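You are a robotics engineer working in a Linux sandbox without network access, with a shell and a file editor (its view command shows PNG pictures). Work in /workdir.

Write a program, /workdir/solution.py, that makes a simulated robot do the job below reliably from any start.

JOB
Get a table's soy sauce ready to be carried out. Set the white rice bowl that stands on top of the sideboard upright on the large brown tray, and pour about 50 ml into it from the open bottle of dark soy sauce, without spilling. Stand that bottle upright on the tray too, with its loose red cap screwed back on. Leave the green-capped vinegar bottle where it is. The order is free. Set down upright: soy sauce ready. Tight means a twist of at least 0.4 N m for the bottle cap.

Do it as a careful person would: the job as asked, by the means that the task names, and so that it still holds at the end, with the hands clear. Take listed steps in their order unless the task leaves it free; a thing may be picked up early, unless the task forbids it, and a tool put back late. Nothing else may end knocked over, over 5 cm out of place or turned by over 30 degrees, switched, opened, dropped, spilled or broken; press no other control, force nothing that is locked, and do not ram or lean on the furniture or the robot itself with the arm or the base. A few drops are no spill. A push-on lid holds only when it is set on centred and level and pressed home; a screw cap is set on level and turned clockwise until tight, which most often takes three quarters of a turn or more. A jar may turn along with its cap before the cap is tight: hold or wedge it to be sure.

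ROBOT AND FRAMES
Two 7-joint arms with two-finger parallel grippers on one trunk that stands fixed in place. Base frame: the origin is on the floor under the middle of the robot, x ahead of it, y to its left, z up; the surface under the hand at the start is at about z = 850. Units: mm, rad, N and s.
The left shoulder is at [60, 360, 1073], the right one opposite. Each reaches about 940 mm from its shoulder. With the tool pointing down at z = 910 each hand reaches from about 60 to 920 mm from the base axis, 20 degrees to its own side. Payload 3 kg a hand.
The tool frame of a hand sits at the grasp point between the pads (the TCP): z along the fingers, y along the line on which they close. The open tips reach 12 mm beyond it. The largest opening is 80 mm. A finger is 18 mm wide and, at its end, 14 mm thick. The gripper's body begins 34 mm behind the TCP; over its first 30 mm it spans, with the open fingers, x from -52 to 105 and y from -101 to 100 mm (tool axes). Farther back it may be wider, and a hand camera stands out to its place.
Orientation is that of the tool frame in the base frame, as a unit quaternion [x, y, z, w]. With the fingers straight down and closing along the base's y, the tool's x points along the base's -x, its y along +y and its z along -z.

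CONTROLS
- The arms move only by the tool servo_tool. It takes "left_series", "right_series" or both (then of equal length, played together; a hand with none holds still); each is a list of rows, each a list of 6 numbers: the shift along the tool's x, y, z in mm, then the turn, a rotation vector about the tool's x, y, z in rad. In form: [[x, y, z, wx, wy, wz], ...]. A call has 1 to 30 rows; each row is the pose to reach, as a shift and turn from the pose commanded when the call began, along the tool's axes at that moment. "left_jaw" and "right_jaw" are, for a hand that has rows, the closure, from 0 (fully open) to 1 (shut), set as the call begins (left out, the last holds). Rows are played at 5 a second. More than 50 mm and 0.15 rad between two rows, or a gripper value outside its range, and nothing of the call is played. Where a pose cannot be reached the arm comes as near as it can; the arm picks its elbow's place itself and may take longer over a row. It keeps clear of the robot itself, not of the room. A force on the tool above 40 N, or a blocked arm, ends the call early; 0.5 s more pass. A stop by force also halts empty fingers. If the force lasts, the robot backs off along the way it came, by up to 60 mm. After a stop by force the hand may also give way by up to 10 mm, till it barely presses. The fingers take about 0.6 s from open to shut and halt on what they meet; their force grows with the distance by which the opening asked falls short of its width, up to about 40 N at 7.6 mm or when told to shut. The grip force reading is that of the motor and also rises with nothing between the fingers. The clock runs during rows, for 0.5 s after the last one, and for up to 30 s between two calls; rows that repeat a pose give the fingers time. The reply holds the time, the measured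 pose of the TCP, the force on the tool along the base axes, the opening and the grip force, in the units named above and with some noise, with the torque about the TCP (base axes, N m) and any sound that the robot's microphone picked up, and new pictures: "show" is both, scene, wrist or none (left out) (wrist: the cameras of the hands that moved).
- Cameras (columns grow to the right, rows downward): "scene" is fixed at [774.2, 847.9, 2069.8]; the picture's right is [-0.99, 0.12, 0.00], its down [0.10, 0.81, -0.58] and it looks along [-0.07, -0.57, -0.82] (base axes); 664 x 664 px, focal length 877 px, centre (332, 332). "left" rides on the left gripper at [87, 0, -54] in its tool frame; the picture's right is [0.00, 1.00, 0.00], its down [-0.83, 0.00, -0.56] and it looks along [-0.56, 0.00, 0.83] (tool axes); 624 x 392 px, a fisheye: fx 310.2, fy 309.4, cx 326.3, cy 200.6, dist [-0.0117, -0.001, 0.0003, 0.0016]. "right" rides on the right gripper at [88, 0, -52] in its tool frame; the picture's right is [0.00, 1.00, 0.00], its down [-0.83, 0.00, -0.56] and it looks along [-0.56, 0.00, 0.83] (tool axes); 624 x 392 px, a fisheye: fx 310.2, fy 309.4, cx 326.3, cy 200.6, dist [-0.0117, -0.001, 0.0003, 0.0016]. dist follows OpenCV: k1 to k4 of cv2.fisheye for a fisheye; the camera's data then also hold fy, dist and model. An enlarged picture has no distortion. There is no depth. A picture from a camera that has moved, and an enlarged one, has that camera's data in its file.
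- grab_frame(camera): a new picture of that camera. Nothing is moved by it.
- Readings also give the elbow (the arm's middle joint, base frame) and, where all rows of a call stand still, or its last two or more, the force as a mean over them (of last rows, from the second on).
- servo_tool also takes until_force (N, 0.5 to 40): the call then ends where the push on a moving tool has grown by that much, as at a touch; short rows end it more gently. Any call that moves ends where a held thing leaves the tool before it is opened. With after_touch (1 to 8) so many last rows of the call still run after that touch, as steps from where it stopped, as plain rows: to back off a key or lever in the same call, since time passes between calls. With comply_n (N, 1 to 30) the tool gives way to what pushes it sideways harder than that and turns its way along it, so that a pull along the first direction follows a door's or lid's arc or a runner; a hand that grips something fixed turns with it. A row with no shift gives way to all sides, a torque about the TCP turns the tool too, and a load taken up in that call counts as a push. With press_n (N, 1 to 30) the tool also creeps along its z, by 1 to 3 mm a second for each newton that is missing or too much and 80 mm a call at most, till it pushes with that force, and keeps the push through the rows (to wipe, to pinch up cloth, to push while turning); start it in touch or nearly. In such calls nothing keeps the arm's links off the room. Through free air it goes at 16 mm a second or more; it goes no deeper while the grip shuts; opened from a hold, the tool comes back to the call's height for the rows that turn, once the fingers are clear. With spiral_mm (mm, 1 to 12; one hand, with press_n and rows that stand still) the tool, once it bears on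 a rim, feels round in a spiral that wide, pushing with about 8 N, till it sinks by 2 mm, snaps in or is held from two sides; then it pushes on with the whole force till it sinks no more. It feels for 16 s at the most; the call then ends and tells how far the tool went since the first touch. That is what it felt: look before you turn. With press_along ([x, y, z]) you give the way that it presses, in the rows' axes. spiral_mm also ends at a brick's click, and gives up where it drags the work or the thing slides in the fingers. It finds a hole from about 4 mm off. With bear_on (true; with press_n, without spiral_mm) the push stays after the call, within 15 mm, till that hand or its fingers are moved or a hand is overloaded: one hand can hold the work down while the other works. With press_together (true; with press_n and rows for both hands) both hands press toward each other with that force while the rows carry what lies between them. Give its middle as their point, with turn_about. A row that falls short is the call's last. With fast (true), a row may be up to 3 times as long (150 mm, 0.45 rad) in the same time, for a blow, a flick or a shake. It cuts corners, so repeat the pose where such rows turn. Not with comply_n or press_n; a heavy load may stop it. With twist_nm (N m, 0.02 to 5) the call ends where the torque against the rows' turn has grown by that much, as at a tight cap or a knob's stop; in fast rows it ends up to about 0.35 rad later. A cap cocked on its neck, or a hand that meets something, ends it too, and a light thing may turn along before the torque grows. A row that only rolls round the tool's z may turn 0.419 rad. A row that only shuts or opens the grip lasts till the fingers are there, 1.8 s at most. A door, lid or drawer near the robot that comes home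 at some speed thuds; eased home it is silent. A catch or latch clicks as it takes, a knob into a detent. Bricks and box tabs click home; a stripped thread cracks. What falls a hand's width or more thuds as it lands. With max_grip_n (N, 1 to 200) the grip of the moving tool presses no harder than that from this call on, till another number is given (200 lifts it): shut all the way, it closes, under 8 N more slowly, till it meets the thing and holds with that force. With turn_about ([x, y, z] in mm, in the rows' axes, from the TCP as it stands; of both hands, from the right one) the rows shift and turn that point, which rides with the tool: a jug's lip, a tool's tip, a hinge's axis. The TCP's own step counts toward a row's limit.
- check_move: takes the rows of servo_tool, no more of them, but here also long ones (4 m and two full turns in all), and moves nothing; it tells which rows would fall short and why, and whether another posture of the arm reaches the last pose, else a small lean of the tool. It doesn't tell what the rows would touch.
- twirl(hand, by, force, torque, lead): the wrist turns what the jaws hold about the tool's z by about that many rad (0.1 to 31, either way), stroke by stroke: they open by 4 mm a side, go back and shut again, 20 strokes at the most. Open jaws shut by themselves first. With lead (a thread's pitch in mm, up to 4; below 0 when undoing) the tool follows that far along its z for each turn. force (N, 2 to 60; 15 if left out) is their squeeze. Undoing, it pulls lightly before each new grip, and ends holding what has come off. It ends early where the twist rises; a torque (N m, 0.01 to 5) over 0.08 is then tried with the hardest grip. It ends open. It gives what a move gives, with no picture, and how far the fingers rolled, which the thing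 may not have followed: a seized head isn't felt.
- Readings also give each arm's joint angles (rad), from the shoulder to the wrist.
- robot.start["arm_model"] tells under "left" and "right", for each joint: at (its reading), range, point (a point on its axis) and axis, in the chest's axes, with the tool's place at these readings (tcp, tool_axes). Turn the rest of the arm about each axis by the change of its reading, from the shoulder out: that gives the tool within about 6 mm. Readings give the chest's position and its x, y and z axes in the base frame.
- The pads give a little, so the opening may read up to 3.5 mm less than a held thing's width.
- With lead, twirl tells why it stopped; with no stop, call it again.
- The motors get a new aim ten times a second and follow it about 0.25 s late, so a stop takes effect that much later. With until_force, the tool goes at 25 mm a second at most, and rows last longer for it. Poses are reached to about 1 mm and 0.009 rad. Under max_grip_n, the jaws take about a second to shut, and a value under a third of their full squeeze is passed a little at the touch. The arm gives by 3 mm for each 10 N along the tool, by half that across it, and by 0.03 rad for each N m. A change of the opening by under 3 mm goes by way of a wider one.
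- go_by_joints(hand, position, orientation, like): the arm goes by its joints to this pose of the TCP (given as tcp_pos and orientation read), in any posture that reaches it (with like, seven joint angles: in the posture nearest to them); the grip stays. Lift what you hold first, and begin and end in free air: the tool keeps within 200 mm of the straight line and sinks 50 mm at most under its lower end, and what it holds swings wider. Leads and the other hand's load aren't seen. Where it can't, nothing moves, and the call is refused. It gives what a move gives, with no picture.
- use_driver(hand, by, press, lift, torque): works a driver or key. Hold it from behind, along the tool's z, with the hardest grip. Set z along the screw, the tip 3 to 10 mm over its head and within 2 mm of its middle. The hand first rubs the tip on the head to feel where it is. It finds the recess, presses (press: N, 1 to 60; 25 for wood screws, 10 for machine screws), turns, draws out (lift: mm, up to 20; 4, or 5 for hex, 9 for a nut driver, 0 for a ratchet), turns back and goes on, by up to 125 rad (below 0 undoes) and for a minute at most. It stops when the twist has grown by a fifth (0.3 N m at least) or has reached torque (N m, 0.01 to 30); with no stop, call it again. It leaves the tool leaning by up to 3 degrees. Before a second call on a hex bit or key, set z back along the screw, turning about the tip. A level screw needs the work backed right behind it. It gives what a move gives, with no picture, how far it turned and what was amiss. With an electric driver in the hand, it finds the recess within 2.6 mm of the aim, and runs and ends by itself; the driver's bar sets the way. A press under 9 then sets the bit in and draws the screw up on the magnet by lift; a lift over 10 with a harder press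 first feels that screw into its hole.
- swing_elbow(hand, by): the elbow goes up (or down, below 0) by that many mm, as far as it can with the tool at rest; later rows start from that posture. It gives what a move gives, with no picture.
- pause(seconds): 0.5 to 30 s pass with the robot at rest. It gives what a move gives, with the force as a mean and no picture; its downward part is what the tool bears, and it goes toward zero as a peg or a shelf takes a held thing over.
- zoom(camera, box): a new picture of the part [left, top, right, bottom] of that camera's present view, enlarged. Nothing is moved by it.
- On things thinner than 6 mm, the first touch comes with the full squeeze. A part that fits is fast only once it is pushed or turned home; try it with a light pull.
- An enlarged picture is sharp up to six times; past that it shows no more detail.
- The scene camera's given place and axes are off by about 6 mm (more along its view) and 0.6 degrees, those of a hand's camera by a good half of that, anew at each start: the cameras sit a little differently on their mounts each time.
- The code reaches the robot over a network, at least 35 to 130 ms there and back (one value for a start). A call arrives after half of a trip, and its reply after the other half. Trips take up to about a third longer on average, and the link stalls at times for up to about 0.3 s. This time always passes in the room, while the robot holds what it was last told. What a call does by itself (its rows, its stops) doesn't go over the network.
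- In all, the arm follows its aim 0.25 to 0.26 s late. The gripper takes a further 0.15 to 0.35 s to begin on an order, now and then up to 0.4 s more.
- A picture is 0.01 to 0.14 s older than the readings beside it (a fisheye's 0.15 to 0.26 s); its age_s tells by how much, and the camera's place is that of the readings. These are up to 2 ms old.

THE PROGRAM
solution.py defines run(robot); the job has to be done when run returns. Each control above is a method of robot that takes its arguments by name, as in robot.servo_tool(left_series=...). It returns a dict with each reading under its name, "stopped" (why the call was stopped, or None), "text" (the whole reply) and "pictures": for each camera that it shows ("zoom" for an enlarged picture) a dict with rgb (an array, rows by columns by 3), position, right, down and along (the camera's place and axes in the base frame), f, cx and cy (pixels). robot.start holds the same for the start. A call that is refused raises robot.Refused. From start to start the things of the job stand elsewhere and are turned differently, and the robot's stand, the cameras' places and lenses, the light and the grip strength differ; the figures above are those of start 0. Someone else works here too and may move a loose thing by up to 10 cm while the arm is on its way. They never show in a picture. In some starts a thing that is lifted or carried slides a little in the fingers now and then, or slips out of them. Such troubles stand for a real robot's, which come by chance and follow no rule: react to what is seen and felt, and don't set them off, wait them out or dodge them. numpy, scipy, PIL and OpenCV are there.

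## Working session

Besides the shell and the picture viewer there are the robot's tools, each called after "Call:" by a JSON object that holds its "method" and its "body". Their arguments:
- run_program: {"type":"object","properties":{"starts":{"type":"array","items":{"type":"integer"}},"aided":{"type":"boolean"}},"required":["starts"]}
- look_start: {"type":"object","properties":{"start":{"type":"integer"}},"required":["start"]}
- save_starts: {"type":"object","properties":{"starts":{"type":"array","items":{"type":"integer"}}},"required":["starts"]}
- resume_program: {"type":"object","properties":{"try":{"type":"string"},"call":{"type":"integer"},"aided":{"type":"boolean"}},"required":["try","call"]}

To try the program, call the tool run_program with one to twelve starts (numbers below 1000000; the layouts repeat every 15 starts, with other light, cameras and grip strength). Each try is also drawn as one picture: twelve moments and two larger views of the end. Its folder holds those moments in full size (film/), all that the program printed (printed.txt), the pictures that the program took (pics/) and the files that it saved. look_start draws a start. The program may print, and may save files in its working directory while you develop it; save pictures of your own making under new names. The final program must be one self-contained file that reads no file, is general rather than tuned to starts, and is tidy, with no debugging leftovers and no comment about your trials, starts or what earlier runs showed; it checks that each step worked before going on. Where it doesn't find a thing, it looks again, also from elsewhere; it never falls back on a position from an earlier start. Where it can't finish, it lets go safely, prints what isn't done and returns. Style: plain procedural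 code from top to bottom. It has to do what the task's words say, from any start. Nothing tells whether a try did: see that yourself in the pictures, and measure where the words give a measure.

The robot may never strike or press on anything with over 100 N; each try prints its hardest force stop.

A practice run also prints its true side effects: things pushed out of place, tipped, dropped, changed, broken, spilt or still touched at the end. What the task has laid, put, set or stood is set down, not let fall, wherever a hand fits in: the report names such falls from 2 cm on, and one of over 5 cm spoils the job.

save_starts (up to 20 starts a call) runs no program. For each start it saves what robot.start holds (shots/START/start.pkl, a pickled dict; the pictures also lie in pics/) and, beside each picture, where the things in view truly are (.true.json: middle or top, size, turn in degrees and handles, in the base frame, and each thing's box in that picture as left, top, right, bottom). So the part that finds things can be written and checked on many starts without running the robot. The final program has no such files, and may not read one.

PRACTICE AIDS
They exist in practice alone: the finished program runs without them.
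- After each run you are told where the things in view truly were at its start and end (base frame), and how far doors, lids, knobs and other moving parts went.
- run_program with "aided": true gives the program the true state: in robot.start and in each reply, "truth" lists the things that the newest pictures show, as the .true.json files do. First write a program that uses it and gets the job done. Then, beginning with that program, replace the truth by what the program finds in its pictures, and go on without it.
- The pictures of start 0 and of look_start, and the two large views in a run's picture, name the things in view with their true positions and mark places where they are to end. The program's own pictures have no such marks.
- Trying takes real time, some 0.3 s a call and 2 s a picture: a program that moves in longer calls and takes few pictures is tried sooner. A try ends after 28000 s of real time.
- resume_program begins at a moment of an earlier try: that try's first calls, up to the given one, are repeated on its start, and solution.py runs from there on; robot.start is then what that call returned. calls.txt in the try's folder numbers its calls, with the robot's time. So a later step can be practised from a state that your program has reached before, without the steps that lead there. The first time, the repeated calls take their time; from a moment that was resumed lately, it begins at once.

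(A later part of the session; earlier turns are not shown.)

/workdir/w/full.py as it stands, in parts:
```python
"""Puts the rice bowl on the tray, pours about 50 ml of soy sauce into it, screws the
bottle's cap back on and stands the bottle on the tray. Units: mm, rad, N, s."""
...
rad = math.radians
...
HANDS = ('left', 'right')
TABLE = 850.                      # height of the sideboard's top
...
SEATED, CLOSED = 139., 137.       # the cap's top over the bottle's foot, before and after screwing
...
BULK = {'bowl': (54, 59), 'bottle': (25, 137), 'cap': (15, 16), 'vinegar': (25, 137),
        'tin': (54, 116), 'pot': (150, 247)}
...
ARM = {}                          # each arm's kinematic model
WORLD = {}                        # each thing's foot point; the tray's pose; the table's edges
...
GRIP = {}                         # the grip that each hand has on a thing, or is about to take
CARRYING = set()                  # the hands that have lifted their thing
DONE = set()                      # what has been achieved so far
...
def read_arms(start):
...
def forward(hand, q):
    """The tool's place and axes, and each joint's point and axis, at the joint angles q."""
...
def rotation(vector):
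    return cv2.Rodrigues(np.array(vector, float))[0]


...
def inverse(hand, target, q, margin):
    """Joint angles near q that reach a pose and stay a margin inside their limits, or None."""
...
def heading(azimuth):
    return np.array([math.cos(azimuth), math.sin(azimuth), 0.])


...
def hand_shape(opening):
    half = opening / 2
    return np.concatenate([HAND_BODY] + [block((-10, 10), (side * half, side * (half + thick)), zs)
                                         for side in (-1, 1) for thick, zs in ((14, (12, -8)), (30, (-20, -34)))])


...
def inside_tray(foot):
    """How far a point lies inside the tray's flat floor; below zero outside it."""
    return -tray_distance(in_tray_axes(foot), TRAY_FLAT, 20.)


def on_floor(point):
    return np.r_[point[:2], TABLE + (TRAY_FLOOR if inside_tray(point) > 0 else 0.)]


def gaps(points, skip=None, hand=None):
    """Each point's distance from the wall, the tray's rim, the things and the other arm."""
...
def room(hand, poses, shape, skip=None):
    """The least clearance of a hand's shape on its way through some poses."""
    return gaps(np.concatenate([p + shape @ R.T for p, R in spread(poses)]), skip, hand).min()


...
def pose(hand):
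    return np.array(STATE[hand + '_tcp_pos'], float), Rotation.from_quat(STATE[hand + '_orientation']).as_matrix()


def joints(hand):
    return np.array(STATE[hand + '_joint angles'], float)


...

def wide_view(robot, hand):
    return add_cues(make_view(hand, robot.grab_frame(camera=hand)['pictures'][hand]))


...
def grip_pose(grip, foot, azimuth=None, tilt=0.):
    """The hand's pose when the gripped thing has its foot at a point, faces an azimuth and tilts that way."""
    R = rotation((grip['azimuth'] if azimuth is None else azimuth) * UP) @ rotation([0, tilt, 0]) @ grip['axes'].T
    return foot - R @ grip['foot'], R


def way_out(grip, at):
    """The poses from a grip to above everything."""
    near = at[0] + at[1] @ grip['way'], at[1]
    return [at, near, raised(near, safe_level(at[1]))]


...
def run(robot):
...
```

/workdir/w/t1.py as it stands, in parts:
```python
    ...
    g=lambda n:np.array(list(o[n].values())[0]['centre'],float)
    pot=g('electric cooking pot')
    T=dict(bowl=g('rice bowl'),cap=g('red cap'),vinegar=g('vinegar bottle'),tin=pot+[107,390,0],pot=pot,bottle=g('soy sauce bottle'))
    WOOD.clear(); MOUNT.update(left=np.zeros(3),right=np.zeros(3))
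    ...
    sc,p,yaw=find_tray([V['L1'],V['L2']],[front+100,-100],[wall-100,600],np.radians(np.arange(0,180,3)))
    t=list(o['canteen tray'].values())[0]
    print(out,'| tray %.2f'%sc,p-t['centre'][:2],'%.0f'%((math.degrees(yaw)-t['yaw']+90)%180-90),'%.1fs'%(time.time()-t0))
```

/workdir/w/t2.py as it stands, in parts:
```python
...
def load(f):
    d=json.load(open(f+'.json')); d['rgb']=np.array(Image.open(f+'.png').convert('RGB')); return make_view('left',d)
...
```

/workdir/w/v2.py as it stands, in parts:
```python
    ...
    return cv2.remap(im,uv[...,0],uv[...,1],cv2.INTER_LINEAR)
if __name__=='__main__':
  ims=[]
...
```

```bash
    """Free places for a thing well inside the tray, near an ideal point."""
    def cost(points):
        free = gaps(points, name) - BULK[name][0]
        fits = (free > 15) & (inside_tray(points) > 0)
        return np.where(fits, np.linalg.norm(points[:, :2] - ideal, axis=1) + 4 * np.maximum(40 - free, 0), np.inf)
    return ranked_places(cost)


def any_way_round(places, count=6):
    return [(foot, None) for foot in itertools.islice(places, count)]


def on_tray(name):
    return inside_tray(WORLD[name]) > BULK[name][0] - 5
EOF
cat > p/i_pour.py <<'EOF'


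# ---------------------------------------------------------------- pouring

# The bowl's inner wall as (radius, height over its foot), and the bottle's outer wall likewise.
BOWL_INSIDE = np.array([(20, 8.5), (28.5, 11), (32.5, 14.3), (35.6, 18), (38.7, 22.6), (42.6, 30), (45.7, 37), (47.8, 47.5)])
BOTTLE_SIDE = np.array([(25, 0), (25, 81), (13, 112), (15, 115), (12, BOTTLE_HEIGHT)])
LOOK_TILT, LAST_TILT = rad(54), rad(102)


def pour_pose(grip, bowl, azimuth, tilt):
    """The hand's pose with the bottle tilted and its lip over the bowl, as low as the rim allows.
    Up to LOOK_TILT the whole bottle stays above the rim, beyond it only the part over the bowl."""
    axes = rotation(azimuth * UP) @ rotation([0, tilt, 0])
    heights = np.linspace(0, BOTTLE_HEIGHT, 60)
    side = np.c_[np.interp(heights, *BOTTLE_SIDE.T[::-1]), np.zeros(60), heights] @ axes.T
    lip, side = side[-1], side - side[-1]
    span = 52 + 90 * ramp(tilt, LOOK_TILT + rad(14), LOOK_TILT)
    height = 9 - side[side @ heading(azimuth) > -span, 2].min()
    return grip_pose(grip, bowl + (BOWL_HEIGHT + height) * UP - 8 * heading(azimuth) - lip, azimuth, tilt)


def way_to_pour(hand, grip, start, q):
    """A route to over the bowl and an azimuth from which the bottle can be tilted all the way, or None."""
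    for azimuth in np.radians([-90, -105, -75, -120]):
        path = [pour_pose(grip, WORLD['bowl'], azimuth, tilt) for tilt in np.linspace(0, LAST_TILT, 12)]
        if room(hand, path, hand_shape(grip['width']), 'bottle') < 8:
            continue
        way = route(hand, start, path[0], q, loaded_shape(grip) , 'bottle') if room(hand, path[:1], loaded_shape(grip), 'bottle') > 5 else None
        if way and follow(hand, path, way[1]) is not None:
            return way[0], azimuth
    return None


def pool_volume(view, bowl, azimuth):
    """The millilitres in the bowl, from the height at which its inner wall turns from dark to white."""
    heights = np.arange(BOWL_INSIDE[0, 1], BOWL_INSIDE[-1, 1], 0.1)
    radii = np.interp(heights, *BOWL_INSIDE.T[::-1])
    angles = azimuth + math.pi + np.radians(np.r_[-100:-34:3, 35:101:3])
    wall = bowl + np.array([radii[:, None] * heading(a) + heights[:, None] * UP for a in angles])
    shade = sample(view['rgb'][..., 2].copy(), project(view, wall), np.nan)
    shade = shade[np.isfinite(shade).mean(1) > 0.6]
    if len(shade) < 8:
        raise Trouble('the inside of the bowl is not in view')
    dark = shade < 0.55 * np.nanmedian(shade[:, heights > 35], axis=1)[:, None]
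    wet = dark.sum(0) > 0.5 * np.isfinite(shade).sum(0)
    level = np.cumsum(np.r_[0, 2 * wet - 1]).argmax()
    return math.pi * np.sum(radii[:level] ** 2) * 0.1 / 1000


def tilt_bottle(robot, azimuth, start, end, step, dwell=1):
    """Tilts the bottle about its lip and gives the view at the end."""
    tilts = np.linspace(start, end, math.ceil(abs(end - start) / step) + 1)[1:].tolist() + [end] * dwell
    for k in range(0, len(tilts), 30):
        poses = [pour_pose(GRIP['left'], WORLD['bowl'], azimuth, tilt) for tilt in tilts[k:k + 30]]
        reply = play(robot, 'left', poses, show='wrist' if k + 30 >= len(tilts) else 'none')
        if reply['stopped']:
            raise Trouble(f"the pouring hand was stopped: {reply['stopped']}")
    return make_view('left', reply['pictures']['left'])


def read_bowl(robot, view, azimuth):
    """Checks in the pouring hand's view that bottle and bowl are where they should be. Gives the millilitres."""
    check_seat(robot, 'left', view)
    bowl, share = fit_outline(view, 'bowl', WORLD['bowl'])
    if share < 0.4 or np.linalg.norm(bowl - WORLD['bowl']) > 12:
        raise Trouble('the bowl is not under the bottle')
    WORLD['bowl'] = on_floor(bowl)
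    return pool_volume(view, bowl, azimuth)


def pour(robot, azimuth):
    """Tilts the bottle on in small steps, keeping up a thin stream, till the bowl holds enough."""
    tilt = LOOK_TILT
    try:
        volume = read_bowl(robot, tilt_bottle(robot, azimuth, 0., tilt, rad(3)), azimuth)
        flowing = LOOK_TILT + rad(12)
        for _ in range(4):
            if volume > WANTED - 4:
                break
            step, rate = flowing - tilt, 0.
            while volume + 0.8 * rate < WANTED - 1 and tilt + step <= LAST_TILT:
                before, then = volume, STATE['t']
                tilt += step
                volume = read_bowl(robot, tilt_bottle(robot, azimuth, tilt - step, tilt, rad(2), 2), azimuth)
                rate = max(volume - before, 0) / (STATE['t'] - then)
                if volume < 1:
                    step = rad(2)
                else:
                    step = rad(0.8) if rate < np.interp(WANTED - volume, [5, 25], [1.2, 3.]) else 0.
            flowing, tilt = tilt - rad(1), tilt - rad(16)
            volume = read_bowl(robot, tilt_bottle(robot, azimuth, tilt + rad(16), tilt, rad(4), 12), azimuth)
    finally:
        if 'left' in CARRYING:
            tilt_bottle(robot, azimuth, tilt, 0., rad(3))
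    return volume
EOF
cat > p/j_cap.py <<'EOF'


# ---------------------------------------------------------------- the cap

STROKE = rad(30)                  # the screwing hand turns this far to either side of the holding hand's line
LEAD = 3. / (2 * math.pi)         # mm that the cap sinks for each rad


def capping_grip(foot):
    """A grip with which the left hand can hold the bottle at a place while the right one caps it, or None."""
    if 'cap' in WORLD and np.linalg.norm(foot - WORLD['cap']) < 130:
        return None
    for grip, _ in usable('left', holding_grips(), foot):
        above = [(foot + height * UP, frame(grip['azimuth'] + turn, rad(90)))
                 for height in (CLOSED, HOVER + 50) for turn in (-rad(55), rad(55))]
        if all(posture('right', target) is not None for target in above):
            return grip
    return None


def capping_spots():
    """Spots where the bottle can be capped and then be picked up from above by the left hand."""
    spots = []
    for foot in itertools.islice(table_places('bottle', [590., -40.], 140.), 60):
        if posture('left', (foot + HOVER * UP, frame(math.pi, rad(90)))) is not None:
            grip = capping_grip(foot)
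            if grip:
                spots += [(foot, grip['azimuth']), (foot, grip['azimuth'] - rad(15))]
        if len(spots) >= 8:
            break
    return spots


def way_over_bottle(hand, grip, start, q):
    goal = grip_pose(grip, WORLD['bottle'] + (HOVER - CAP_HEIGHT) * UP, GRIP['left']['azimuth'] + STROKE)
    way = route(hand, start, goal, q, loaded_shape(grip), 'cap')
    end = grip_pose(grip, WORLD['bottle'] + (CLOSED - CAP_HEIGHT) * UP, GRIP['left']['azimuth'] - STROKE)
    return way[0] if way and follow(hand, [goal, end], way[1]) is not None else None


def fetch_cap(robot):
    """Brings the cap over the bottle, held level. A cap that only a leaning hand can get is first put nearer."""
    grip = choose_grip('right', top_grips('cap', CAP_HEIGHT, [0]), way_over_bottle)
    if grip is None:
        move_thing(robot, 'right', top_grips('cap', CAP_HEIGHT, [0, 10, 20, -15, -30, -45]),
                   lambda: any_way_round(table_places('cap', WORLD['cap'][:2] - [150, 100], 110.)))
        grip = choose_grip('right', top_grips('cap', CAP_HEIGHT, [0]), way_over_bottle)
    if grip is None:
        raise Trouble('the cap cannot be gripped')
    pick_up(robot, 'right', grip)
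    way = way_over_bottle('right', GRIP['right'], pose('right'), joints('right'))
    if way is None:
        raise Trouble('the cap cannot be brought to the bottle')
    for target in way:
        glide(robot, 'right', target)


def seat_cap(robot):
    """Lines the cap up with the neck and lowers it till it sits on the thread."""
    grip, azimuth = GRIP['right'], GRIP['left']['azimuth'] + STROKE
    for _ in range(4):
        glide(robot, 'right', grip_pose(grip, WORLD['bottle'] + (HOVER - CAP_HEIGHT) * UP, azimuth))
        locate(robot, 'right', 'bottle')
        if not check_seat(robot, 'right'):
            raise Trouble('the cap does not sit well in the fingers')
        glide(robot, 'right', grip_pose(grip, WORLD['bottle'] + (BOTTLE_HEIGHT + 4) * UP, azimuth), within=0.3)
        felt = feel_down(robot, 'right', 20, 4.)
        p, R = pose('right')
        if felt and (p + R @ grip['foot'] - WORLD['bottle'])[2] + CAP_HEIGHT < SEATED + 3:
            CARRYING.remove('right')
            DONE.add('cap on')
            del WORLD['cap']
            return
    raise Trouble('the cap does not go onto the neck')


def twist():
    """The torque between the two hands about the upright, in the screwing sense."""
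    return STATE['right_moment'][2]


def screw_cap(robot):
    """Turns the seated cap clockwise, stroke by stroke, and then gently on till it is tight."""
    line = GRIP['left']['azimuth']

    def at(turn, top):
        return WORLD['bottle'] + top * UP, frame(line + STROKE - turn, rad(90))

    def regrip(top):
        set_jaw(robot, 'right', 40)
        p, R = pose('right')
        play(robot, 'right', [between((p, R), at(0., top), share) for share in np.minimum(np.arange(1, 11) / 8, 1)])
        glide(robot, 'right', at(0., top), within=0.5)
        set_jaw(robot, 'right', 0)
        if not gripping('right'):
            raise Trouble('the cap is not between the fingers')

    top = SEATED
    for stroke in range(14):
        if stroke:
            regrip(top)
        p, R = pose('right')
        axis = np.r_[WORLD['bottle'][:2], p[2]]
        press = 1. if stroke else 0.
        poses = [(axis + rotation(-turn * UP) @ (p - axis) - (press + LEAD * turn) * UP, rotation(-turn * UP) @ R)
                 for turn in np.linspace(0, 2 * STROKE, 9)]
        if play(robot, 'right', poses, twist_nm=0.3)['stopped']:
            break
        top = max(top - LEAD * 2 * STROKE, CLOSED)
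    else:
        raise Trouble('the cap turns without getting tight')
    regrip(top)
    peak = 0.
    for _ in range(28):
        p, R = pose('right')
        play(robot, 'right', [(p, rotation(-rad(2) * UP) @ R)] * 2)
        peak = max(peak, twist())
        if peak > TIGHT:
            break
    if peak < 0.47:
        raise Trouble('the cap does not get tight')
EOF
cat > p/k_job.py <<'EOF'


# ---------------------------------------------------------------- the job

def bowl_spots():
    """Spots on the tray where the bowl can be poured into and doesn't bar the way to the bottle."""
    spots, bowl = [], WORLD['bowl']
    for foot in itertools.islice(tray_places('bowl', [660., 400.]), 20):
        WORLD['bowl'] = foot
        if 'poured' in DONE or choose_grip('left', pouring_grips(), way_to_pour):
            spots.append((foot, None))
        if len(spots) == 3:
            break
    WORLD['bowl'] = bowl
    return spots


def bring_bowl(robot):
    """Stands the bowl on the tray with the left hand, or moves it into that hand's reach with the right one."""
    if move_thing(robot, 'left', rim_grips(), bowl_spots):
        return
    if not move_thing(robot, 'right', rim_grips(), lambda: any_way_round(table_places('bowl', [560., -100.], 60.))):
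        raise Trouble('the bowl cannot be gripped')
    park(robot, 'right')


def pour_sauce(robot):
    if 'left camera' not in DONE:
        calibrate(robot, 'left', 'bowl', rad(160))
    grip = choose_grip('left', pouring_grips(), way_to_pour)
    if grip is None:
        raise Trouble('the bottle cannot be gripped for pouring')
    pick_up(robot, 'left', grip)
    check_seat(robot, 'left')
    plan = way_to_pour('left', GRIP['left'], pose('left'), joints('left'))
    if plan is None:
        raise Trouble('the bottle cannot be brought to the bowl')
    for target in plan[0]:
        glide(robot, 'left', target)
    volume = pour(robot, plan[1])
    print(f'The bowl holds about {volume:.0f} ml.')
    if volume < WANTED - 8:
        raise Trouble('too little sauce came out')
    DONE.add('poured')
    set_down(robot, 'left', capping_spots)


def close_bottle(robot):
    grip = capping_grip(WORLD['bottle'])
    if grip is None:
        if not move_thing(robot, 'left', pouring_grips(), capping_spots):
            raise Trouble('the bottle cannot be brought to where both hands reach it')
        return
    take(robot, 'left', grip)
    calibrate(robot, 'right', 'bottle', grip['azimuth'])
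    if 'cap on' in DONE:
        GRIP['right'] = top_grips('cap', CAP_HEIGHT, [0])[0]
    else:
        fetch_cap(robot)
        seat_cap(robot)
    screw_cap(robot)
    DONE.add('tight')
    clear_hands(robot)


def bring_bottle(robot):
    if not move_thing(robot, 'left', top_grips('bottle', CLOSED - 6, [0, 10, 20, -15, -30]),
                      lambda: any_way_round(tray_places('bottle', WORLD['bottle'][:2]))):
        raise Trouble('the closed bottle cannot be gripped')


def clear_hands(robot):
    """Sets down whatever is carried, lets go of everything and parks both hands."""
    for hand in HANDS[::-1]:
        if hand in CARRYING:
            name, here = GRIP[hand]['name'], pose(hand)[0][:2]
            set_down(robot, hand, lambda: any_way_round(table_places(name, here, 60.), 20))
        if hand in GRIP:
            withdraw(robot, hand)
        park(robot, hand)


def steps_left():
    """What is still to do, as (words, step)."""
    return [(words, step) for words, step, done in (
        ('the bowl is not on the tray', bring_bowl, 'bowl' in WORLD and on_tray('bowl')),
        ('the sauce is not poured', pour_sauce, 'poured' in DONE),
        ('the cap is not screwed on tight', close_bottle, 'tight' in DONE),
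        ('the bottle is not on the tray', bring_bottle, 'bottle' in WORLD and on_tray('bottle'))) if not done]


def run(robot):
    for table in (STATE, WORLD, WOOD, GRIP, CARRYING, DONE):
        table.clear()
    remember(robot.start)
    read_arms(robot.start)
    MOUNT.update(left=np.zeros(3), right=np.zeros(3))
    surveyed, troubles = False, 0
    for _ in range(30):
        try:
            if not surveyed:
                clear_hands(robot)
                survey(robot)
                if not steps_left():
                    print('Soy sauce ready.')
                    return
            steps_left()[0][1](robot)
            surveyed = bool(steps_left())
        except (Trouble, robot.Refused) as trouble:
            print(f'Trying again: {trouble}.')
            surveyed, troubles = False, troubles + 1
            if troubles == 8:
                break
    try:
        clear_hands(robot)
    except (Trouble, robot.Refused) as trouble:
        print(f'The hands could not be cleared: {trouble}.')
    print('Not done: ' + '; '.join(words for words, _ in steps_left()) + '.')
EOF
python3 - <<'EOF'
s=open('/workdir/p/a_head.py').read()
s=s.replace("import math\n","import itertools\nimport math\n").replace("from scipy.spatial.transform","from scipy.spatial.distance import cdist\nfrom scipy.spatial.transform")
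s=s.replace("WANTED = 50. ","""SEEN_Y = (-600., 620.)            # the stretch of the sideboard that is looked over and worked on
LIFT = 25.                        # a carried thing's least height over its floor
HOVER = 178.                      # the TCP's height for looking down on the bottle or the bowl
WANTED = 50. """)
open('/workdir/p/a_head.py','w').write(s)
EOF
cat > w/build.sh <<'EOF'
#!/bin/bash
cd /workdir
cat p/[a-k]_*.py > w/full.py
if [ -n "$1" ]; then cat w/full.py "$@" > solution.py; else cp w/full.py solution.py; fi
python3 -m py_compile solution.py && wc -l solution.py
EOF
chmod +x w/build.sh; w/build.sh
```

```text
1227 solution.py
```

```bash
cd /workdir; wc -l p/*; cat > w/mock.py <<'EOF'
"""Kinematic mock: checks planning and flow without the simulator."""
import pickle,sys,time,copy
sys.path.insert(0,'w'); from lay import lay
exec(open('w/full.py').read())
np.set_printoptions(precision=0,suppress=True,linewidth=220)
VERB='-v' in sys.argv
class Robot:
    class Refused(Exception): pass
    def __init__(s,start,T):
        read_arms(start); s.T=T; s.q={h:np.array(start[h+'_joint angles']) for h in HANDS}; s.w={h:80. for h in HANDS}; s.t=0; s.held={}; s.start=dict(start); s.start.update(s.reply()); s.minroom=99; s.turn=0; s.qm=9; s.calls=0
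    def reply(s,stopped=None):
        r=dict(t=s.t,stopped=stopped,right_moment=[0,0,max(0,(getattr(s,'turn',0)-5.7)*2.3)],pictures={'left':None})
        for h in HANDS:
            p,R=forward(h,s.q[h])[:2]; r.update({h+'_tcp_pos':p,h+'_orientation':Rotation.from_matrix(R).as_quat(),h+'_joint angles':s.q[h],h+'_width':s.w[h]})
        return r
    def servo_tool(s,left_series=None,right_series=None,left_jaw=None,right_jaw=None,until_force=None,twist_nm=None,show=None):
        s.calls+=1
        h='left' if left_series else 'right'; rows=np.array(left_series or right_series); jaw=left_jaw if h=='left' else right_jaw
        d=np.diff(np.r_[np.zeros((1,6)),rows],axis=0)
        assert len(rows)<=30 and np.linalg.norm(d[:,:3],axis=1).max()<=50 and np.linalg.norm(d[:,3:],axis=1).max()<=0.15+(0.26 if abs(d[:,:5]).max()<1e-3 else 0),(len(rows),d)
        if jaw is not None:
            s.w[h]=80*(1-jaw); s.held.pop(h,None)
            if jaw==1:
                g=GRIP[h]; s.w[h]=g['width']; s.held[h]=g
        p0,R0=forward(h,s.q[h])[:2]; s.t+=0.5
        for row,dd in zip(rows,d):
            s.t+=0.2; tg=(p0+R0@row[:3],R0@rotation(row[3:])); q=inverse(h,tg,s.q[h],0.01)
            if q is None: print('   UNREACHED',h,tg[0]); continue
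            s.q[h]=q; s.qm=min(s.qm,(q-ARM[h]['limits'][0]).min(),(ARM[h]['limits'][1]-q).min())
            if h in CARRYING:
                g=s.held[h]; f=tg[0]+tg[1]@g['foot']; s.T[g['name']]=f
                floor=on_floor(f)[2]
                if g['name']=='cap' and np.linalg.norm((f-s.T['bottle'])[:2])<3: floor=TABLE+SEATED-16
                if until_force and f[2]<=floor: return s.reply('touch')
            if h=='right' and h in s.held and 'cap on' in DONE:
                s.turn+=dd[5]
                if twist_nm and s.turn>5.8: return s.reply('twist')
        return s.reply()
    def go_by_joints(s,hand,position,orientation,like):
        s.calls+=1; s.q[hand]=np.array(like); s.t+=3; return s.reply()
def trial(T,start):
    R=Robot(start,T); G=globals(); log=[]
    G['wide_view']=lambda robot,hand:None
    def rt(views):
        WORLD.clear(); WORLD.update({k:v for k,v in T.items() if not(k=='cap' and 'cap on' in DONE)})
        for k in BULK:
            if k in WORLD: WORLD[k]=on_floor(WORLD[k])
        return []
    def loc(robot,hand,name):
        WORLD[name]=on_floor(T[name]); return WORLD[name],dict(axes=pose(hand)[1].T)
    G.update(read_table=rt,locate=loc,tray_moved=lambda *a:False,check_seat=lambda *a:True,make_view=lambda *a:None)
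    vol=[0]
    def rb(robot,view,az):
        tilt=math.degrees(math.acos((pose('left')[1]@GRIP['left']['axes'])[2,2])); vol[0]=max(vol[0],vol[0]+.4*((tilt-81)*6-vol[0])); return vol[0]
    G['read_bowl']=rb
    def tk(robot,hand,grip):
        at=grip_pose(grip,WORLD[grip['name']])
        log.append('%s %s@%d,%d az%d p%d r%d'%(hand[0].upper(),grip['name'],*WORLD[grip['name']][:2],math.degrees(grip['azimuth']),round(math.degrees(math.atan2(-at[1][2,2],at[1][:,2]@heading(grip['azimuth'])))),room(hand,way_out(grip,at),hand_shape(grip['opening']),grip['name'])))
        return take0(robot,hand,grip)
    G['take']=tk
    out=[]; G['print']=lambda *a:out.append(' '.join(map(str,a)))
    t0=time.time(); run(R); del G['print']
    return log,out,R,time.time()-t0
take0=take
def layout(s):
    o=lay(s); g=lambda n:np.r_[list(o[n].values())[0]['centre'][:2],850.]
    pot=g('electric cooking pot'); t=list(o['canteen tray'].values())[0]
    return dict(edges=(np.array([1.,0]),pot[0]-271,pot[0]+229),tray=(np.array(t['centre'][:2]),rad(t['yaw'])),bowl=g('rice bowl'),cap=g('red cap'),vinegar=g('vinegar bottle'),tin=pot+[107,390,0],pot=pot,bottle=g('soy sauce bottle'))
if __name__=='__main__':
    for s in [int(a) for a in sys.argv[1:] if a.isdigit()]:
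        start=pickle.load(open(f'shots/{s%15}/start.pkl','rb')); T=layout(s%15)
        if s>=15:
            rng=np.random.default_rng(s); WORLD.clear(); WORLD.update(T)
            for n in ('bowl','bottle','cap'):
                while 1:
                    a=rng.uniform(0,7); p=T[n]+rng.uniform(40,100)*heading(a)
                    if gaps(p[None],n)[0]>BULK[n][0]+15 and p[0]>T['edges'][1]+BULK[n][0] and inside_tray(p)<0: break
                T[n]=WORLD[n]=p
        log,out,R,dt=trial(T,start)
        print(s,'ok ' if out[-1]=='Soy sauce ready.' else 'BAD',' | '.join(log),'| end',T['bowl'][:2],T['bottle'][:2],'t%d calls %d cpu%d qm%.2f'%(R.t,R.calls,dt,R.qm),sorted(set(o for o in out if not o.startswith(('Soy','The bowl holds')))),flush=True)
EOF
export OMP_NUM_THREADS=1; (python3 w/mock.py 0 1 2 3 4 5 6 7 > w/o1.txt 2>&1 &  python3 w/mock.py 8 9 10 11 12 13 14 > w/o2.txt 2>&1; wait); cat w/o1.txt w/o2.txt
```

```text
   46 p/a_head.py
   94 p/b_arm.py
  151 p/c_see.py
   65 p/d_fit.py
  104 p/e_clear.py
   98 p/f_move.py
  120 p/g_look.py
  214 p/h_grip.py
   96 p/i_pour.py
  121 p/j_cap.py
  118 p/k_job.py
 1227 total
Traceback (most recent call last):
  File "/workdir/w/mock.py", line 79, in <module>
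    log,out,R,dt=trial(T,start)
                 ~~~~~^^^^^^^^^
  File "/workdir/w/mock.py", line 62, in trial
    t0=time.time(); run(R); del G['print']
                    ~~~^^^
  File "<string>", line 1211, in run
  File "<string>", line 1189, in clear_hands
  File "<string>", line 558, in park
  File "<string>", line 554, in overlook
  File "<string>", line 535, in fly
  File "<string>", line 438, in follow
  File "<string>", line 412, in gaps
KeyError: 'edges'
Traceback (most recent call last):
  File "/workdir/w/mock.py", line 79, in <module>
    log,out,R,dt=trial(T,start)
                 ~~~~~^^^^^^^^^
  File "/workdir/w/mock.py", line 62, in trial
    t0=time.time(); run(R); del G['print']
                    ~~~^^^
  File "<string>", line 1211, in run
  File "<string>", line 1189, in clear_hands
  File "<string>", line 558, in park
  File "<string>", line 554, in overlook
  File "<string>", line 535, in fly
  File "<string>", line 438, in follow
  File "<string>", line 412, in gaps
KeyError: 'edges'
```

```bash
cd /workdir; ls; wc -l p/*.py; cat p/a_head.py p/b_arm.py p/c_see.py p/d_fit.py
```

```text
__pycache__
p
pics
runs
shots
solution.py
start0
w
   46 p/a_head.py
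   94 p/b_arm.py
  151 p/c_see.py
   65 p/d_fit.py
  104 p/e_clear.py
   98 p/f_move.py
  120 p/g_look.py
  214 p/h_grip.py
   96 p/i_pour.py
  121 p/j_cap.py
  118 p/k_job.py
 1227 total
"""Puts the rice bowl on the tray, pours about 50 ml of soy sauce into it, screws the
bottle's cap back on and stands the bottle on the tray. Units: mm, rad, N, s."""
import itertools
import math

import cv2
import numpy as np
from scipy.optimize import least_squares
from scipy.spatial.distance import cdist
from scipy.spatial.transform import Rotation

rad = math.radians
UP = np.array([0., 0., 1.])
HANDS = ('left', 'right')

TABLE = 850.                      # height of the sideboard's top
TRAY_FLOOR, TRAY_RIM = 4., 22.    # above the table
TRAY_OUTER = np.array([215., 160.])
TRAY_FLAT = np.array([185., 130.])
BOWL_HEIGHT, BOTTLE_HEIGHT = 59., 133.
RING_HEIGHT = 115.5               # the red ring under the bottle's thread
CAP_HEIGHT = 16.
SEATED, CLOSED = 139., 137.       # the cap's top over the bottle's foot, before and after screwing

# Radius and height of the upright cylinder that holds each thing.
BULK = {'bowl': (54, 59), 'bottle': (25, 137), 'cap': (15, 16), 'vinegar': (25, 137),
        'tin': (54, 116), 'pot': (150, 247)}

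SEEN_Y = (-600., 620.)            # the stretch of the sideboard that is looked over and worked on
LIFT = 25.                        # a carried thing's least height over its floor
HOVER = 178.                      # the TCP's height for looking down on the bottle or the bowl
WANTED = 50.                      # ml of sauce
TIGHT = 0.6                       # N m aimed for on the cap

STATE = {}                        # the newest readings
ARM = {}                          # each arm's kinematic model
WORLD = {}                        # each thing's foot point; the tray's pose; the table's edges
MOUNT = {}                        # each hand camera's offset from its given place, in its own axes
WOOD = {}                         # the table's colour in each hand camera
GRIP = {}                         # the grip that each hand has on a thing, or is about to take
CARRYING = set()                  # the hands that have lifted their thing
DONE = set()                      # what has been achieved so far


class Trouble(Exception):
    """A step could not be done as planned."""


# ---------------------------------------------------------------- the arms

def read_arms(start):
    axes, origin = np.array(start['chest axes'], float).T, np.array(start['chest position'], float)
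    for hand in HANDS:
        model = start['arm_model'][hand]
        axis = np.array(model['axis']) @ axes.T
        axis /= np.linalg.norm(axis, axis=1)[:, None]
        ARM[hand] = dict(at=np.array(model['at']), limits=np.array(model['range']).T, axis=axis,
                         cross=np.array([[[0, -z, y], [z, 0, -x], [-y, x, 0]] for x, y, z in axis]),
                         point=np.array(model['point']) @ axes.T + origin,
                         tcp=axes @ model['tcp'] + origin, tool=axes @ np.array(model['tool_axes']).T)


def forward(hand, q):
    """The tool's place and axes, and each joint's point and axis, at the joint angles q."""
    arm = ARM[hand]
    change = (q - arm['at'])[:, None, None]
    turns = np.eye(3) + np.sin(change) * arm['cross'] + (1 - np.cos(change)) * (arm['cross'] @ arm['cross'])
    R, shift, points, axes = np.eye(3), np.zeros(3), [], []
    for turn, point, axis in zip(turns, arm['point'], arm['axis']):
        points.append(R @ point + shift)
        axes.append(R @ axis)
        R = R @ turn
        shift = points[-1] - R @ point
    return R @ arm['tcp'] + shift, R @ arm['tool'], np.array(points), np.array(axes)


def rotation(vector):
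    return cv2.Rodrigues(np.array(vector, float))[0]


def turn_between(R0, R1):
    """The rotation vector, in base axes, that takes R0 to R1."""
    return cv2.Rodrigues(R1 @ R0.T)[0][:, 0]


def inverse(hand, target, q, margin):
    """Joint angles near q that reach a pose and stay a margin inside their limits, or None."""
    low, high = ARM[hand]['limits'] + [[margin], [-margin]]
    q = np.clip(q, low, high)
    for _ in range(40):
        p, R, points, axes = forward(hand, q)
        error = np.r_[(target[0] - p) / 300, turn_between(R, target[1])]
        if np.linalg.norm(error) < 2e-3:
            return q
        J = np.vstack([np.cross(axes, p - points).T / 300, axes.T])
        for _ in range(2):
            step = J.T @ np.linalg.solve(J @ J.T + 1e-3 * np.eye(6), error)
            J[:, ((q <= low) & (step < 0)) | ((q >= high) & (step > 0))] = 0
        q = np.clip(q + step * min(1, 0.4 / (abs(step).max() + 1e-9)), low, high)
    return None


def frame(azimuth, pitch):
    """Tool axes with the fingers toward an azimuth and pitched down; the camera is on top."""
    z = np.array([math.cos(azimuth) * math.cos(pitch), math.sin(azimuth) * math.cos(pitch), -math.sin(pitch)])
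    x = np.array([math.cos(azimuth) * math.sin(pitch), math.sin(azimuth) * math.sin(pitch), math.cos(pitch)])
    return np.c_[x, np.cross(z, x), z]


def heading(azimuth):
    return np.array([math.cos(azimuth), math.sin(azimuth), 0.])


def posture(hand, target):
    """Joint angles for a pose with the elbow up, or None."""
    if target[1][2, 2] > -0.6:
        return inverse(hand, target, np.array([0.3, 0.4, 0.2, 2.2, 1.4, 1.2, 0.5]), 0.2)
    way = target[0] - ARM[hand]['point'][1]
    swing = math.atan2(way[1], way[0]) * ARM[hand]['axis'][0, 2]
    q = np.array([swing, 0.2, 0., 1.7, 0., 1.2, ARM[hand]['limits'][:, 6].mean()])
    _, R, _, axes = forward(hand, q)
    q[6] += turn_between(R, target[1]) @ axes[6]
    return inverse(hand, target, q, 0.2)


def between(a, b, share):
    return a[0] + share * (b[0] - a[0]), rotation(share * turn_between(a[1], b[1])) @ a[1]


def steps_needed(a, b, shift, turn):
    return max(1, math.ceil(max(np.linalg.norm(b[0] - a[0]) / shift, np.linalg.norm(turn_between(a[1], b[1])) / turn)))


def spread(poses):
    """Close poses along the straight legs from one pose to the next."""
    path = [poses[0]]
    for a, b in zip(poses, poses[1:]):
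        n = steps_needed(a, b, 20., 0.15)
        path += [between(a, b, (k + 1) / n) for k in range(n)]
    return path


# ---------------------------------------------------------------- pictures

def make_view(hand, picture):
    axes = np.array([picture['right'], picture['down'], picture['along']], float)
    return dict(hand=hand, rgb=np.asarray(picture['rgb'], np.float32), axes=axes,
                position=np.array(picture['position'], float) + MOUNT[hand] @ axes,
                focal=np.array([picture['f'], picture.get('fy', picture['f'])], float),
                centre=np.array([picture['cx'], picture['cy']], float),
                dist=picture['dist'] if picture.get('model') == 'fisheye' else None)


def project(view, points):
    q = (points - view['position']) @ view['axes'].T
    if view['dist'] is None:
        scale = 1 / np.maximum(q[..., 2], 1e-3)
    else:
        r = np.hypot(q[..., 0], q[..., 1]) + 1e-9
        t = np.arctan2(r, q[..., 2])
        scale = t * np.polyval([*view['dist'][::-1], 1], t * t) / r
    return view['centre'] + view['focal'] * q[..., :2] * scale[..., None]


def sample(image, pixels, outside=0.):
    pixels = pixels.astype(np.float32)
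    return cv2.remap(image, pixels[..., 0], pixels[..., 1], cv2.INTER_LINEAR, borderValue=(outside,) * 4)


def plane(xs, ys, z):
    x, y = np.meshgrid(xs, ys, indexing='ij')
    return np.dstack([x, y, np.full(x.shape, z)])


def ramp(value, zero, one):
    return np.clip((value - zero) / (one - zero), 0, 1)


def add_cues(view):
    """Adds soft colour masks to a wide view. They are relative to the table's wood, whose
    colour is learnt from each camera's first view, so light and colour cast drop out."""
    logs = np.log(cv2.GaussianBlur(view['rgb'], (0, 0), 0.7) + 4)
    colour = np.dstack([logs.mean(2), logs[..., 0] - logs[..., 1], logs[..., 2] - logs[..., 1]])
    if view['hand'] not in WOOD:
        table = plane(np.arange(560, 940, 10.), np.arange(-300, 300, 10.), TABLE)
        WOOD[view['hand']] = np.nanmedian(sample(colour, project(view, table), np.nan), axis=(0, 1))
    light, red, blue = (colour - WOOD[view['hand']]).transpose(2, 0, 1)
    wooden = (abs(red) < 0.05) & (abs(blue) < 0.05) & (abs(light) < 0.7)
    if wooden.mean() > 0.03:
        light = light - np.median(light[wooden])
    grey = ramp(red, -0.08, -0.18)
    view.update(seen=(view['rgb'].sum(2) > 0).astype(np.float32), light=light, grey=grey,
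                white=grey * ramp(light, 0.3, 0.7), dark=ramp(light, -0.2, -0.6),
                red=ramp(red, 0.15, 0.4) * ramp(blue, 0.22, 0.14), reddish=np.clip(red, -0.2, 0.2) * 5,
                pink=ramp(red, 0.08, 0.2) * ramp(blue, 0.12, 0.2), green=ramp(red, -0.35, -0.55) * ramp(blue, 0.05, -0.1),
                yellow=np.clip(-blue, -0.08, 0.15) * 10)
    return view


# ---------------------------------------------------------------- finding things roughly

CELL = 3.
# What each thing looks like: level annuli as (cue, height over the foot, inner radius, outer radius, weight).
PATTERN = {
    'bowl': (('white', 59, 42, 50, 1), ('white', 59, 58, 68, -1)),
    'cap': (('red', 11, 0, 13, 1), ('red', 11, 22, 30, -1)),
    'closed bottle': (('red', 130, 0, 13, 1), ('red', 130, 25, 33, -1)),
    'vinegar': (('green', 129, 0, 12, 1), ('green', 129, 26, 34, -1)),
    'tin': (('pink', 114, 0, 40, 1), ('pink', 114, 50, 60, -1), ('pink', 15, 0, 36, 0.5), ('pink', 15, 52, 62, -0.5)),
    'pot': (('white', 190, 90, 110, 0.7), ('white', 190, 125, 140, -0.7), ('grey', 25, 90, 110, 1), ('grey', 25, 125, 140, -1)),
    'bottle': (('grey', 15, 0, 20, 0.4), ('grey', 45, 0, 20, 0.4), ('grey', 15, 32, 42, -0.4), ('grey', 45, 32, 42, -0.4),
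               ('dark', 12, 0, 20, 0.3), ('dark', 55, 0, 20, 0.3), ('dark', 30, 32, 42, -0.6),
               ('reddish', 115.5, 11, 16, 0.6), ('reddish', 115.5, 18, 24, -0.6)),
}


def annulus(inner, outer):
    n = int(outer / CELL) + 1
    r = np.hypot(*np.mgrid[-n:n + 1, -n:n + 1]) * CELL
    kernel = ramp(r, inner - CELL, inner) * ramp(r, outer + CELL / 2, outer - CELL / 2)
    return (kernel / kernel.sum()).astype(np.float32)


def candidates(views, pattern, low, high, floor=TABLE, count=3):
    """The places between the corners low and high that match a pattern best, as (score, foot point)."""
    pad = max(part[3] for part in PATTERN[pattern])
    xs, ys = (np.arange(a - pad, b + pad, CELL) for a, b in zip(low, high))
    total, weight = np.zeros((2, len(xs), len(ys)))
    for view in views:
        pixels = {h: project(view, plane(xs, ys, floor + h)) for h in {part[1] for part in PATTERN[pattern]}}
        seen = sample(view['seen'], pixels[max(pixels)])
        weight += seen
        for cue, height, inner, outer, share in PATTERN[pattern]:
            total += seen * share * cv2.filter2D(sample(view[cue], pixels[height]), -1, annulus(inner, outer))
    feet = plane(xs, ys, floor)
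    score = np.where(((feet[..., :2] >= low) & (feet[..., :2] <= high)).all(2), total / np.maximum(weight, 1), -9)
    found = []
    for _ in range(count):
        best = np.unravel_index(score.argmax(), score.shape)
        found.append((score[best], feet[best]))
        score[np.linalg.norm(feet - feet[best], axis=2) < 40] = -9
    return found


def tray_distance(points, half, corner):
    """Signed distance of points (in the tray's axes) from a rounded rectangle."""
    d = abs(points) - (half - corner)
    return np.linalg.norm(np.maximum(d, 0), axis=-1) + np.minimum(d.max(-1), 0) - corner


def turned(yaw):
    return np.array([[math.cos(yaw), -math.sin(yaw)], [math.sin(yaw), math.cos(yaw)]])


def find_tray(views, low, high, yaws):
    """Matches the tray's rim, which is yellower than the wood. Gives score, middle and yaw."""
    cell, n = 4., 70
    xs, ys = (np.arange(a - n * cell, b + n * cell, cell) for a, b in zip(low, high))
    feet = plane(xs, ys, TABLE + 15)
    image = np.zeros(feet.shape[:2], np.float32)
    for view in views:
        flat = sample(view['yellow'], project(view, feet))
        image += np.clip(flat - cv2.GaussianBlur(flat, (0, 0), 4), -0.4, 0.4) / len(views)
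    offsets = np.mgrid[-n:n + 1, -n:n + 1].transpose(1, 2, 0) * cell
    best = (-1., None, None)
    for yaw in yaws:
        d = tray_distance(offsets @ turned(yaw), TRAY_OUTER, 45.)
        band = np.exp(-((d + 12) / 7) ** 2)
        score = cv2.matchTemplate(image, (band / band.sum()).astype(np.float32), cv2.TM_CCORR)
        i, j = np.unravel_index(score.argmax(), score.shape)
        if score[i, j] > best[0]:
            best = (score[i, j], feet[i + n, j + n, :2], yaw)
    return best


def find_edges(views):
    """The table's front edge and the wall, as parallel lines: their normal and both offsets along it."""
    us, vs = np.arange(350, 1200, 2.), np.arange(-250, 450, 10.)
    best = (0., None, None)
    for yaw in np.radians(np.arange(-10, 10.5, 1)):
        points = plane(us, vs, TABLE)
        points[..., :2] = points[..., :2] @ turned(yaw).T
        light = np.concatenate([sample(view['light'], project(view, points)) for view in views], axis=1)
        steps = np.median(light[4:] - light[:-4], axis=1)
        if steps.max() > best[0]:
            best = (steps.max(), yaw, steps)
    _, yaw, steps = best
    middle = us[2:-2]
    wall = middle[np.where(middle > 800, steps, 0).argmax()]
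    front = middle[np.where(middle < wall - 300, steps, 0).argmax()]
    return turned(yaw)[:, 0], front, wall


# ---------------------------------------------------------------- measuring things closely

# The circles (radius, height over the foot) whose outline is fitted.
OUTLINE = {
    'bowl': ((53.5, 58.5), (49, 37), (42.8, 23), (34, 10), (23, 0)),
    'bottle': ((15.15, RING_HEIGHT - 0.5), (15.15, RING_HEIGHT + 0.2)),
    'cap': ((15, 0), (15, 15), (14.2, 16)),
    'closed bottle': ((15.15, RING_HEIGHT - 0.5), (15, CLOSED - 1), (14.2, CLOSED)),
}


def outline(view, shape, foot, R):
    """Points of a shape (relative to its foot) evenly spread along its outline in a view,
    and the outline's outward normals there. Stretches that show badly are left out."""
    a = np.linspace(0, 2 * math.pi, 96, endpoint=False)
    model = np.concatenate([np.c_[r * np.cos(a), r * np.sin(a), np.full(len(a), h)] for r, h in OUTLINE[shape]])
    pixels = project(view, foot + model @ R.T)
    hull = cv2.convexHull(pixels.astype(np.float32), returnPoints=False)[:, 0]
    hull = np.r_[hull, hull[0]]
    length = np.r_[0, np.cumsum(np.linalg.norm(np.diff(pixels[hull], axis=0), axis=1))]
    at = np.linspace(0, length[-1], 90, endpoint=False)
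    points = np.stack([np.interp(at, length, model[hull, k]) for k in range(3)], axis=1)
    pixels = project(view, foot + points @ R.T)
    along = np.roll(pixels, -1, axis=0) - np.roll(pixels, 1, axis=0)
    normals = np.c_[along[:, 1], -along[:, 0]] / np.linalg.norm(along, axis=1)[:, None]
    normals *= np.sign(np.sum(normals * (pixels - pixels.mean(0))))
    good = ((pixels > 4) & (pixels < np.array(view['rgb'].shape[1::-1]) - 5)).all(1)
    if shape == 'bowl':
        good &= points[:, 2] > 55
    if shape == 'bottle':
        eye = ((view['position'] - foot) @ R)[:2]
        good &= points[:, :2] @ eye / np.linalg.norm(eye) > -5
    return points[good] @ R.T, normals[good]


def fit_outline(view, shape, foot, R=np.eye(3), reach=8.):
    """Shifts a shape till its outline lies on the picture's edges. Gives its foot point and
    the share of the outline that was found."""
    rgb = cv2.GaussianBlur(view['rgb'], (0, 0), 1.)
    if shape == 'bowl':
        image = np.log(rgb[..., 2] + 20)
    else:
        image = (rgb[..., 0] - rgb[..., 1]) / (rgb[..., 0] + rgb[..., 1] + 30) * 2
    share = 0.
    for reach in (reach, reach / 2, 1.5, 1.):
        points, normals = outline(view, shape, foot, R)
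        if len(points) < 15:
            return foot, 0.
        scale = view['focal'][0] / np.linalg.norm(foot + points.mean(0) - view['position'])
        pixels = project(view, foot + points)
        offsets = np.arange(-reach * scale - 4, reach * scale + 4, 0.25)
        profile = sample(image, pixels[:, None] + offsets[:, None] * normals[:, None], np.nan)
        fall = np.nan_to_num(profile[:, :-12] - profile[:, 12:])
        edges = pixels + offsets[6 + fall.argmax(1), None] * normals
        strong = fall.max(1) > 0.04
        if strong.sum() < 15:
            return foot, 0.

        def misfit(p):
            return np.sum((project(view, p + points[strong]) - edges[strong]) * normals[strong], axis=1) / scale
        fit = least_squares(misfit, foot, loss='cauchy', f_scale=max(reach / 8, 0.5 / scale))
        foot, share = fit.x, np.sum(abs(fit.fun) < max(0.35, 1 / scale)) / len(points)
    return foot, share
```

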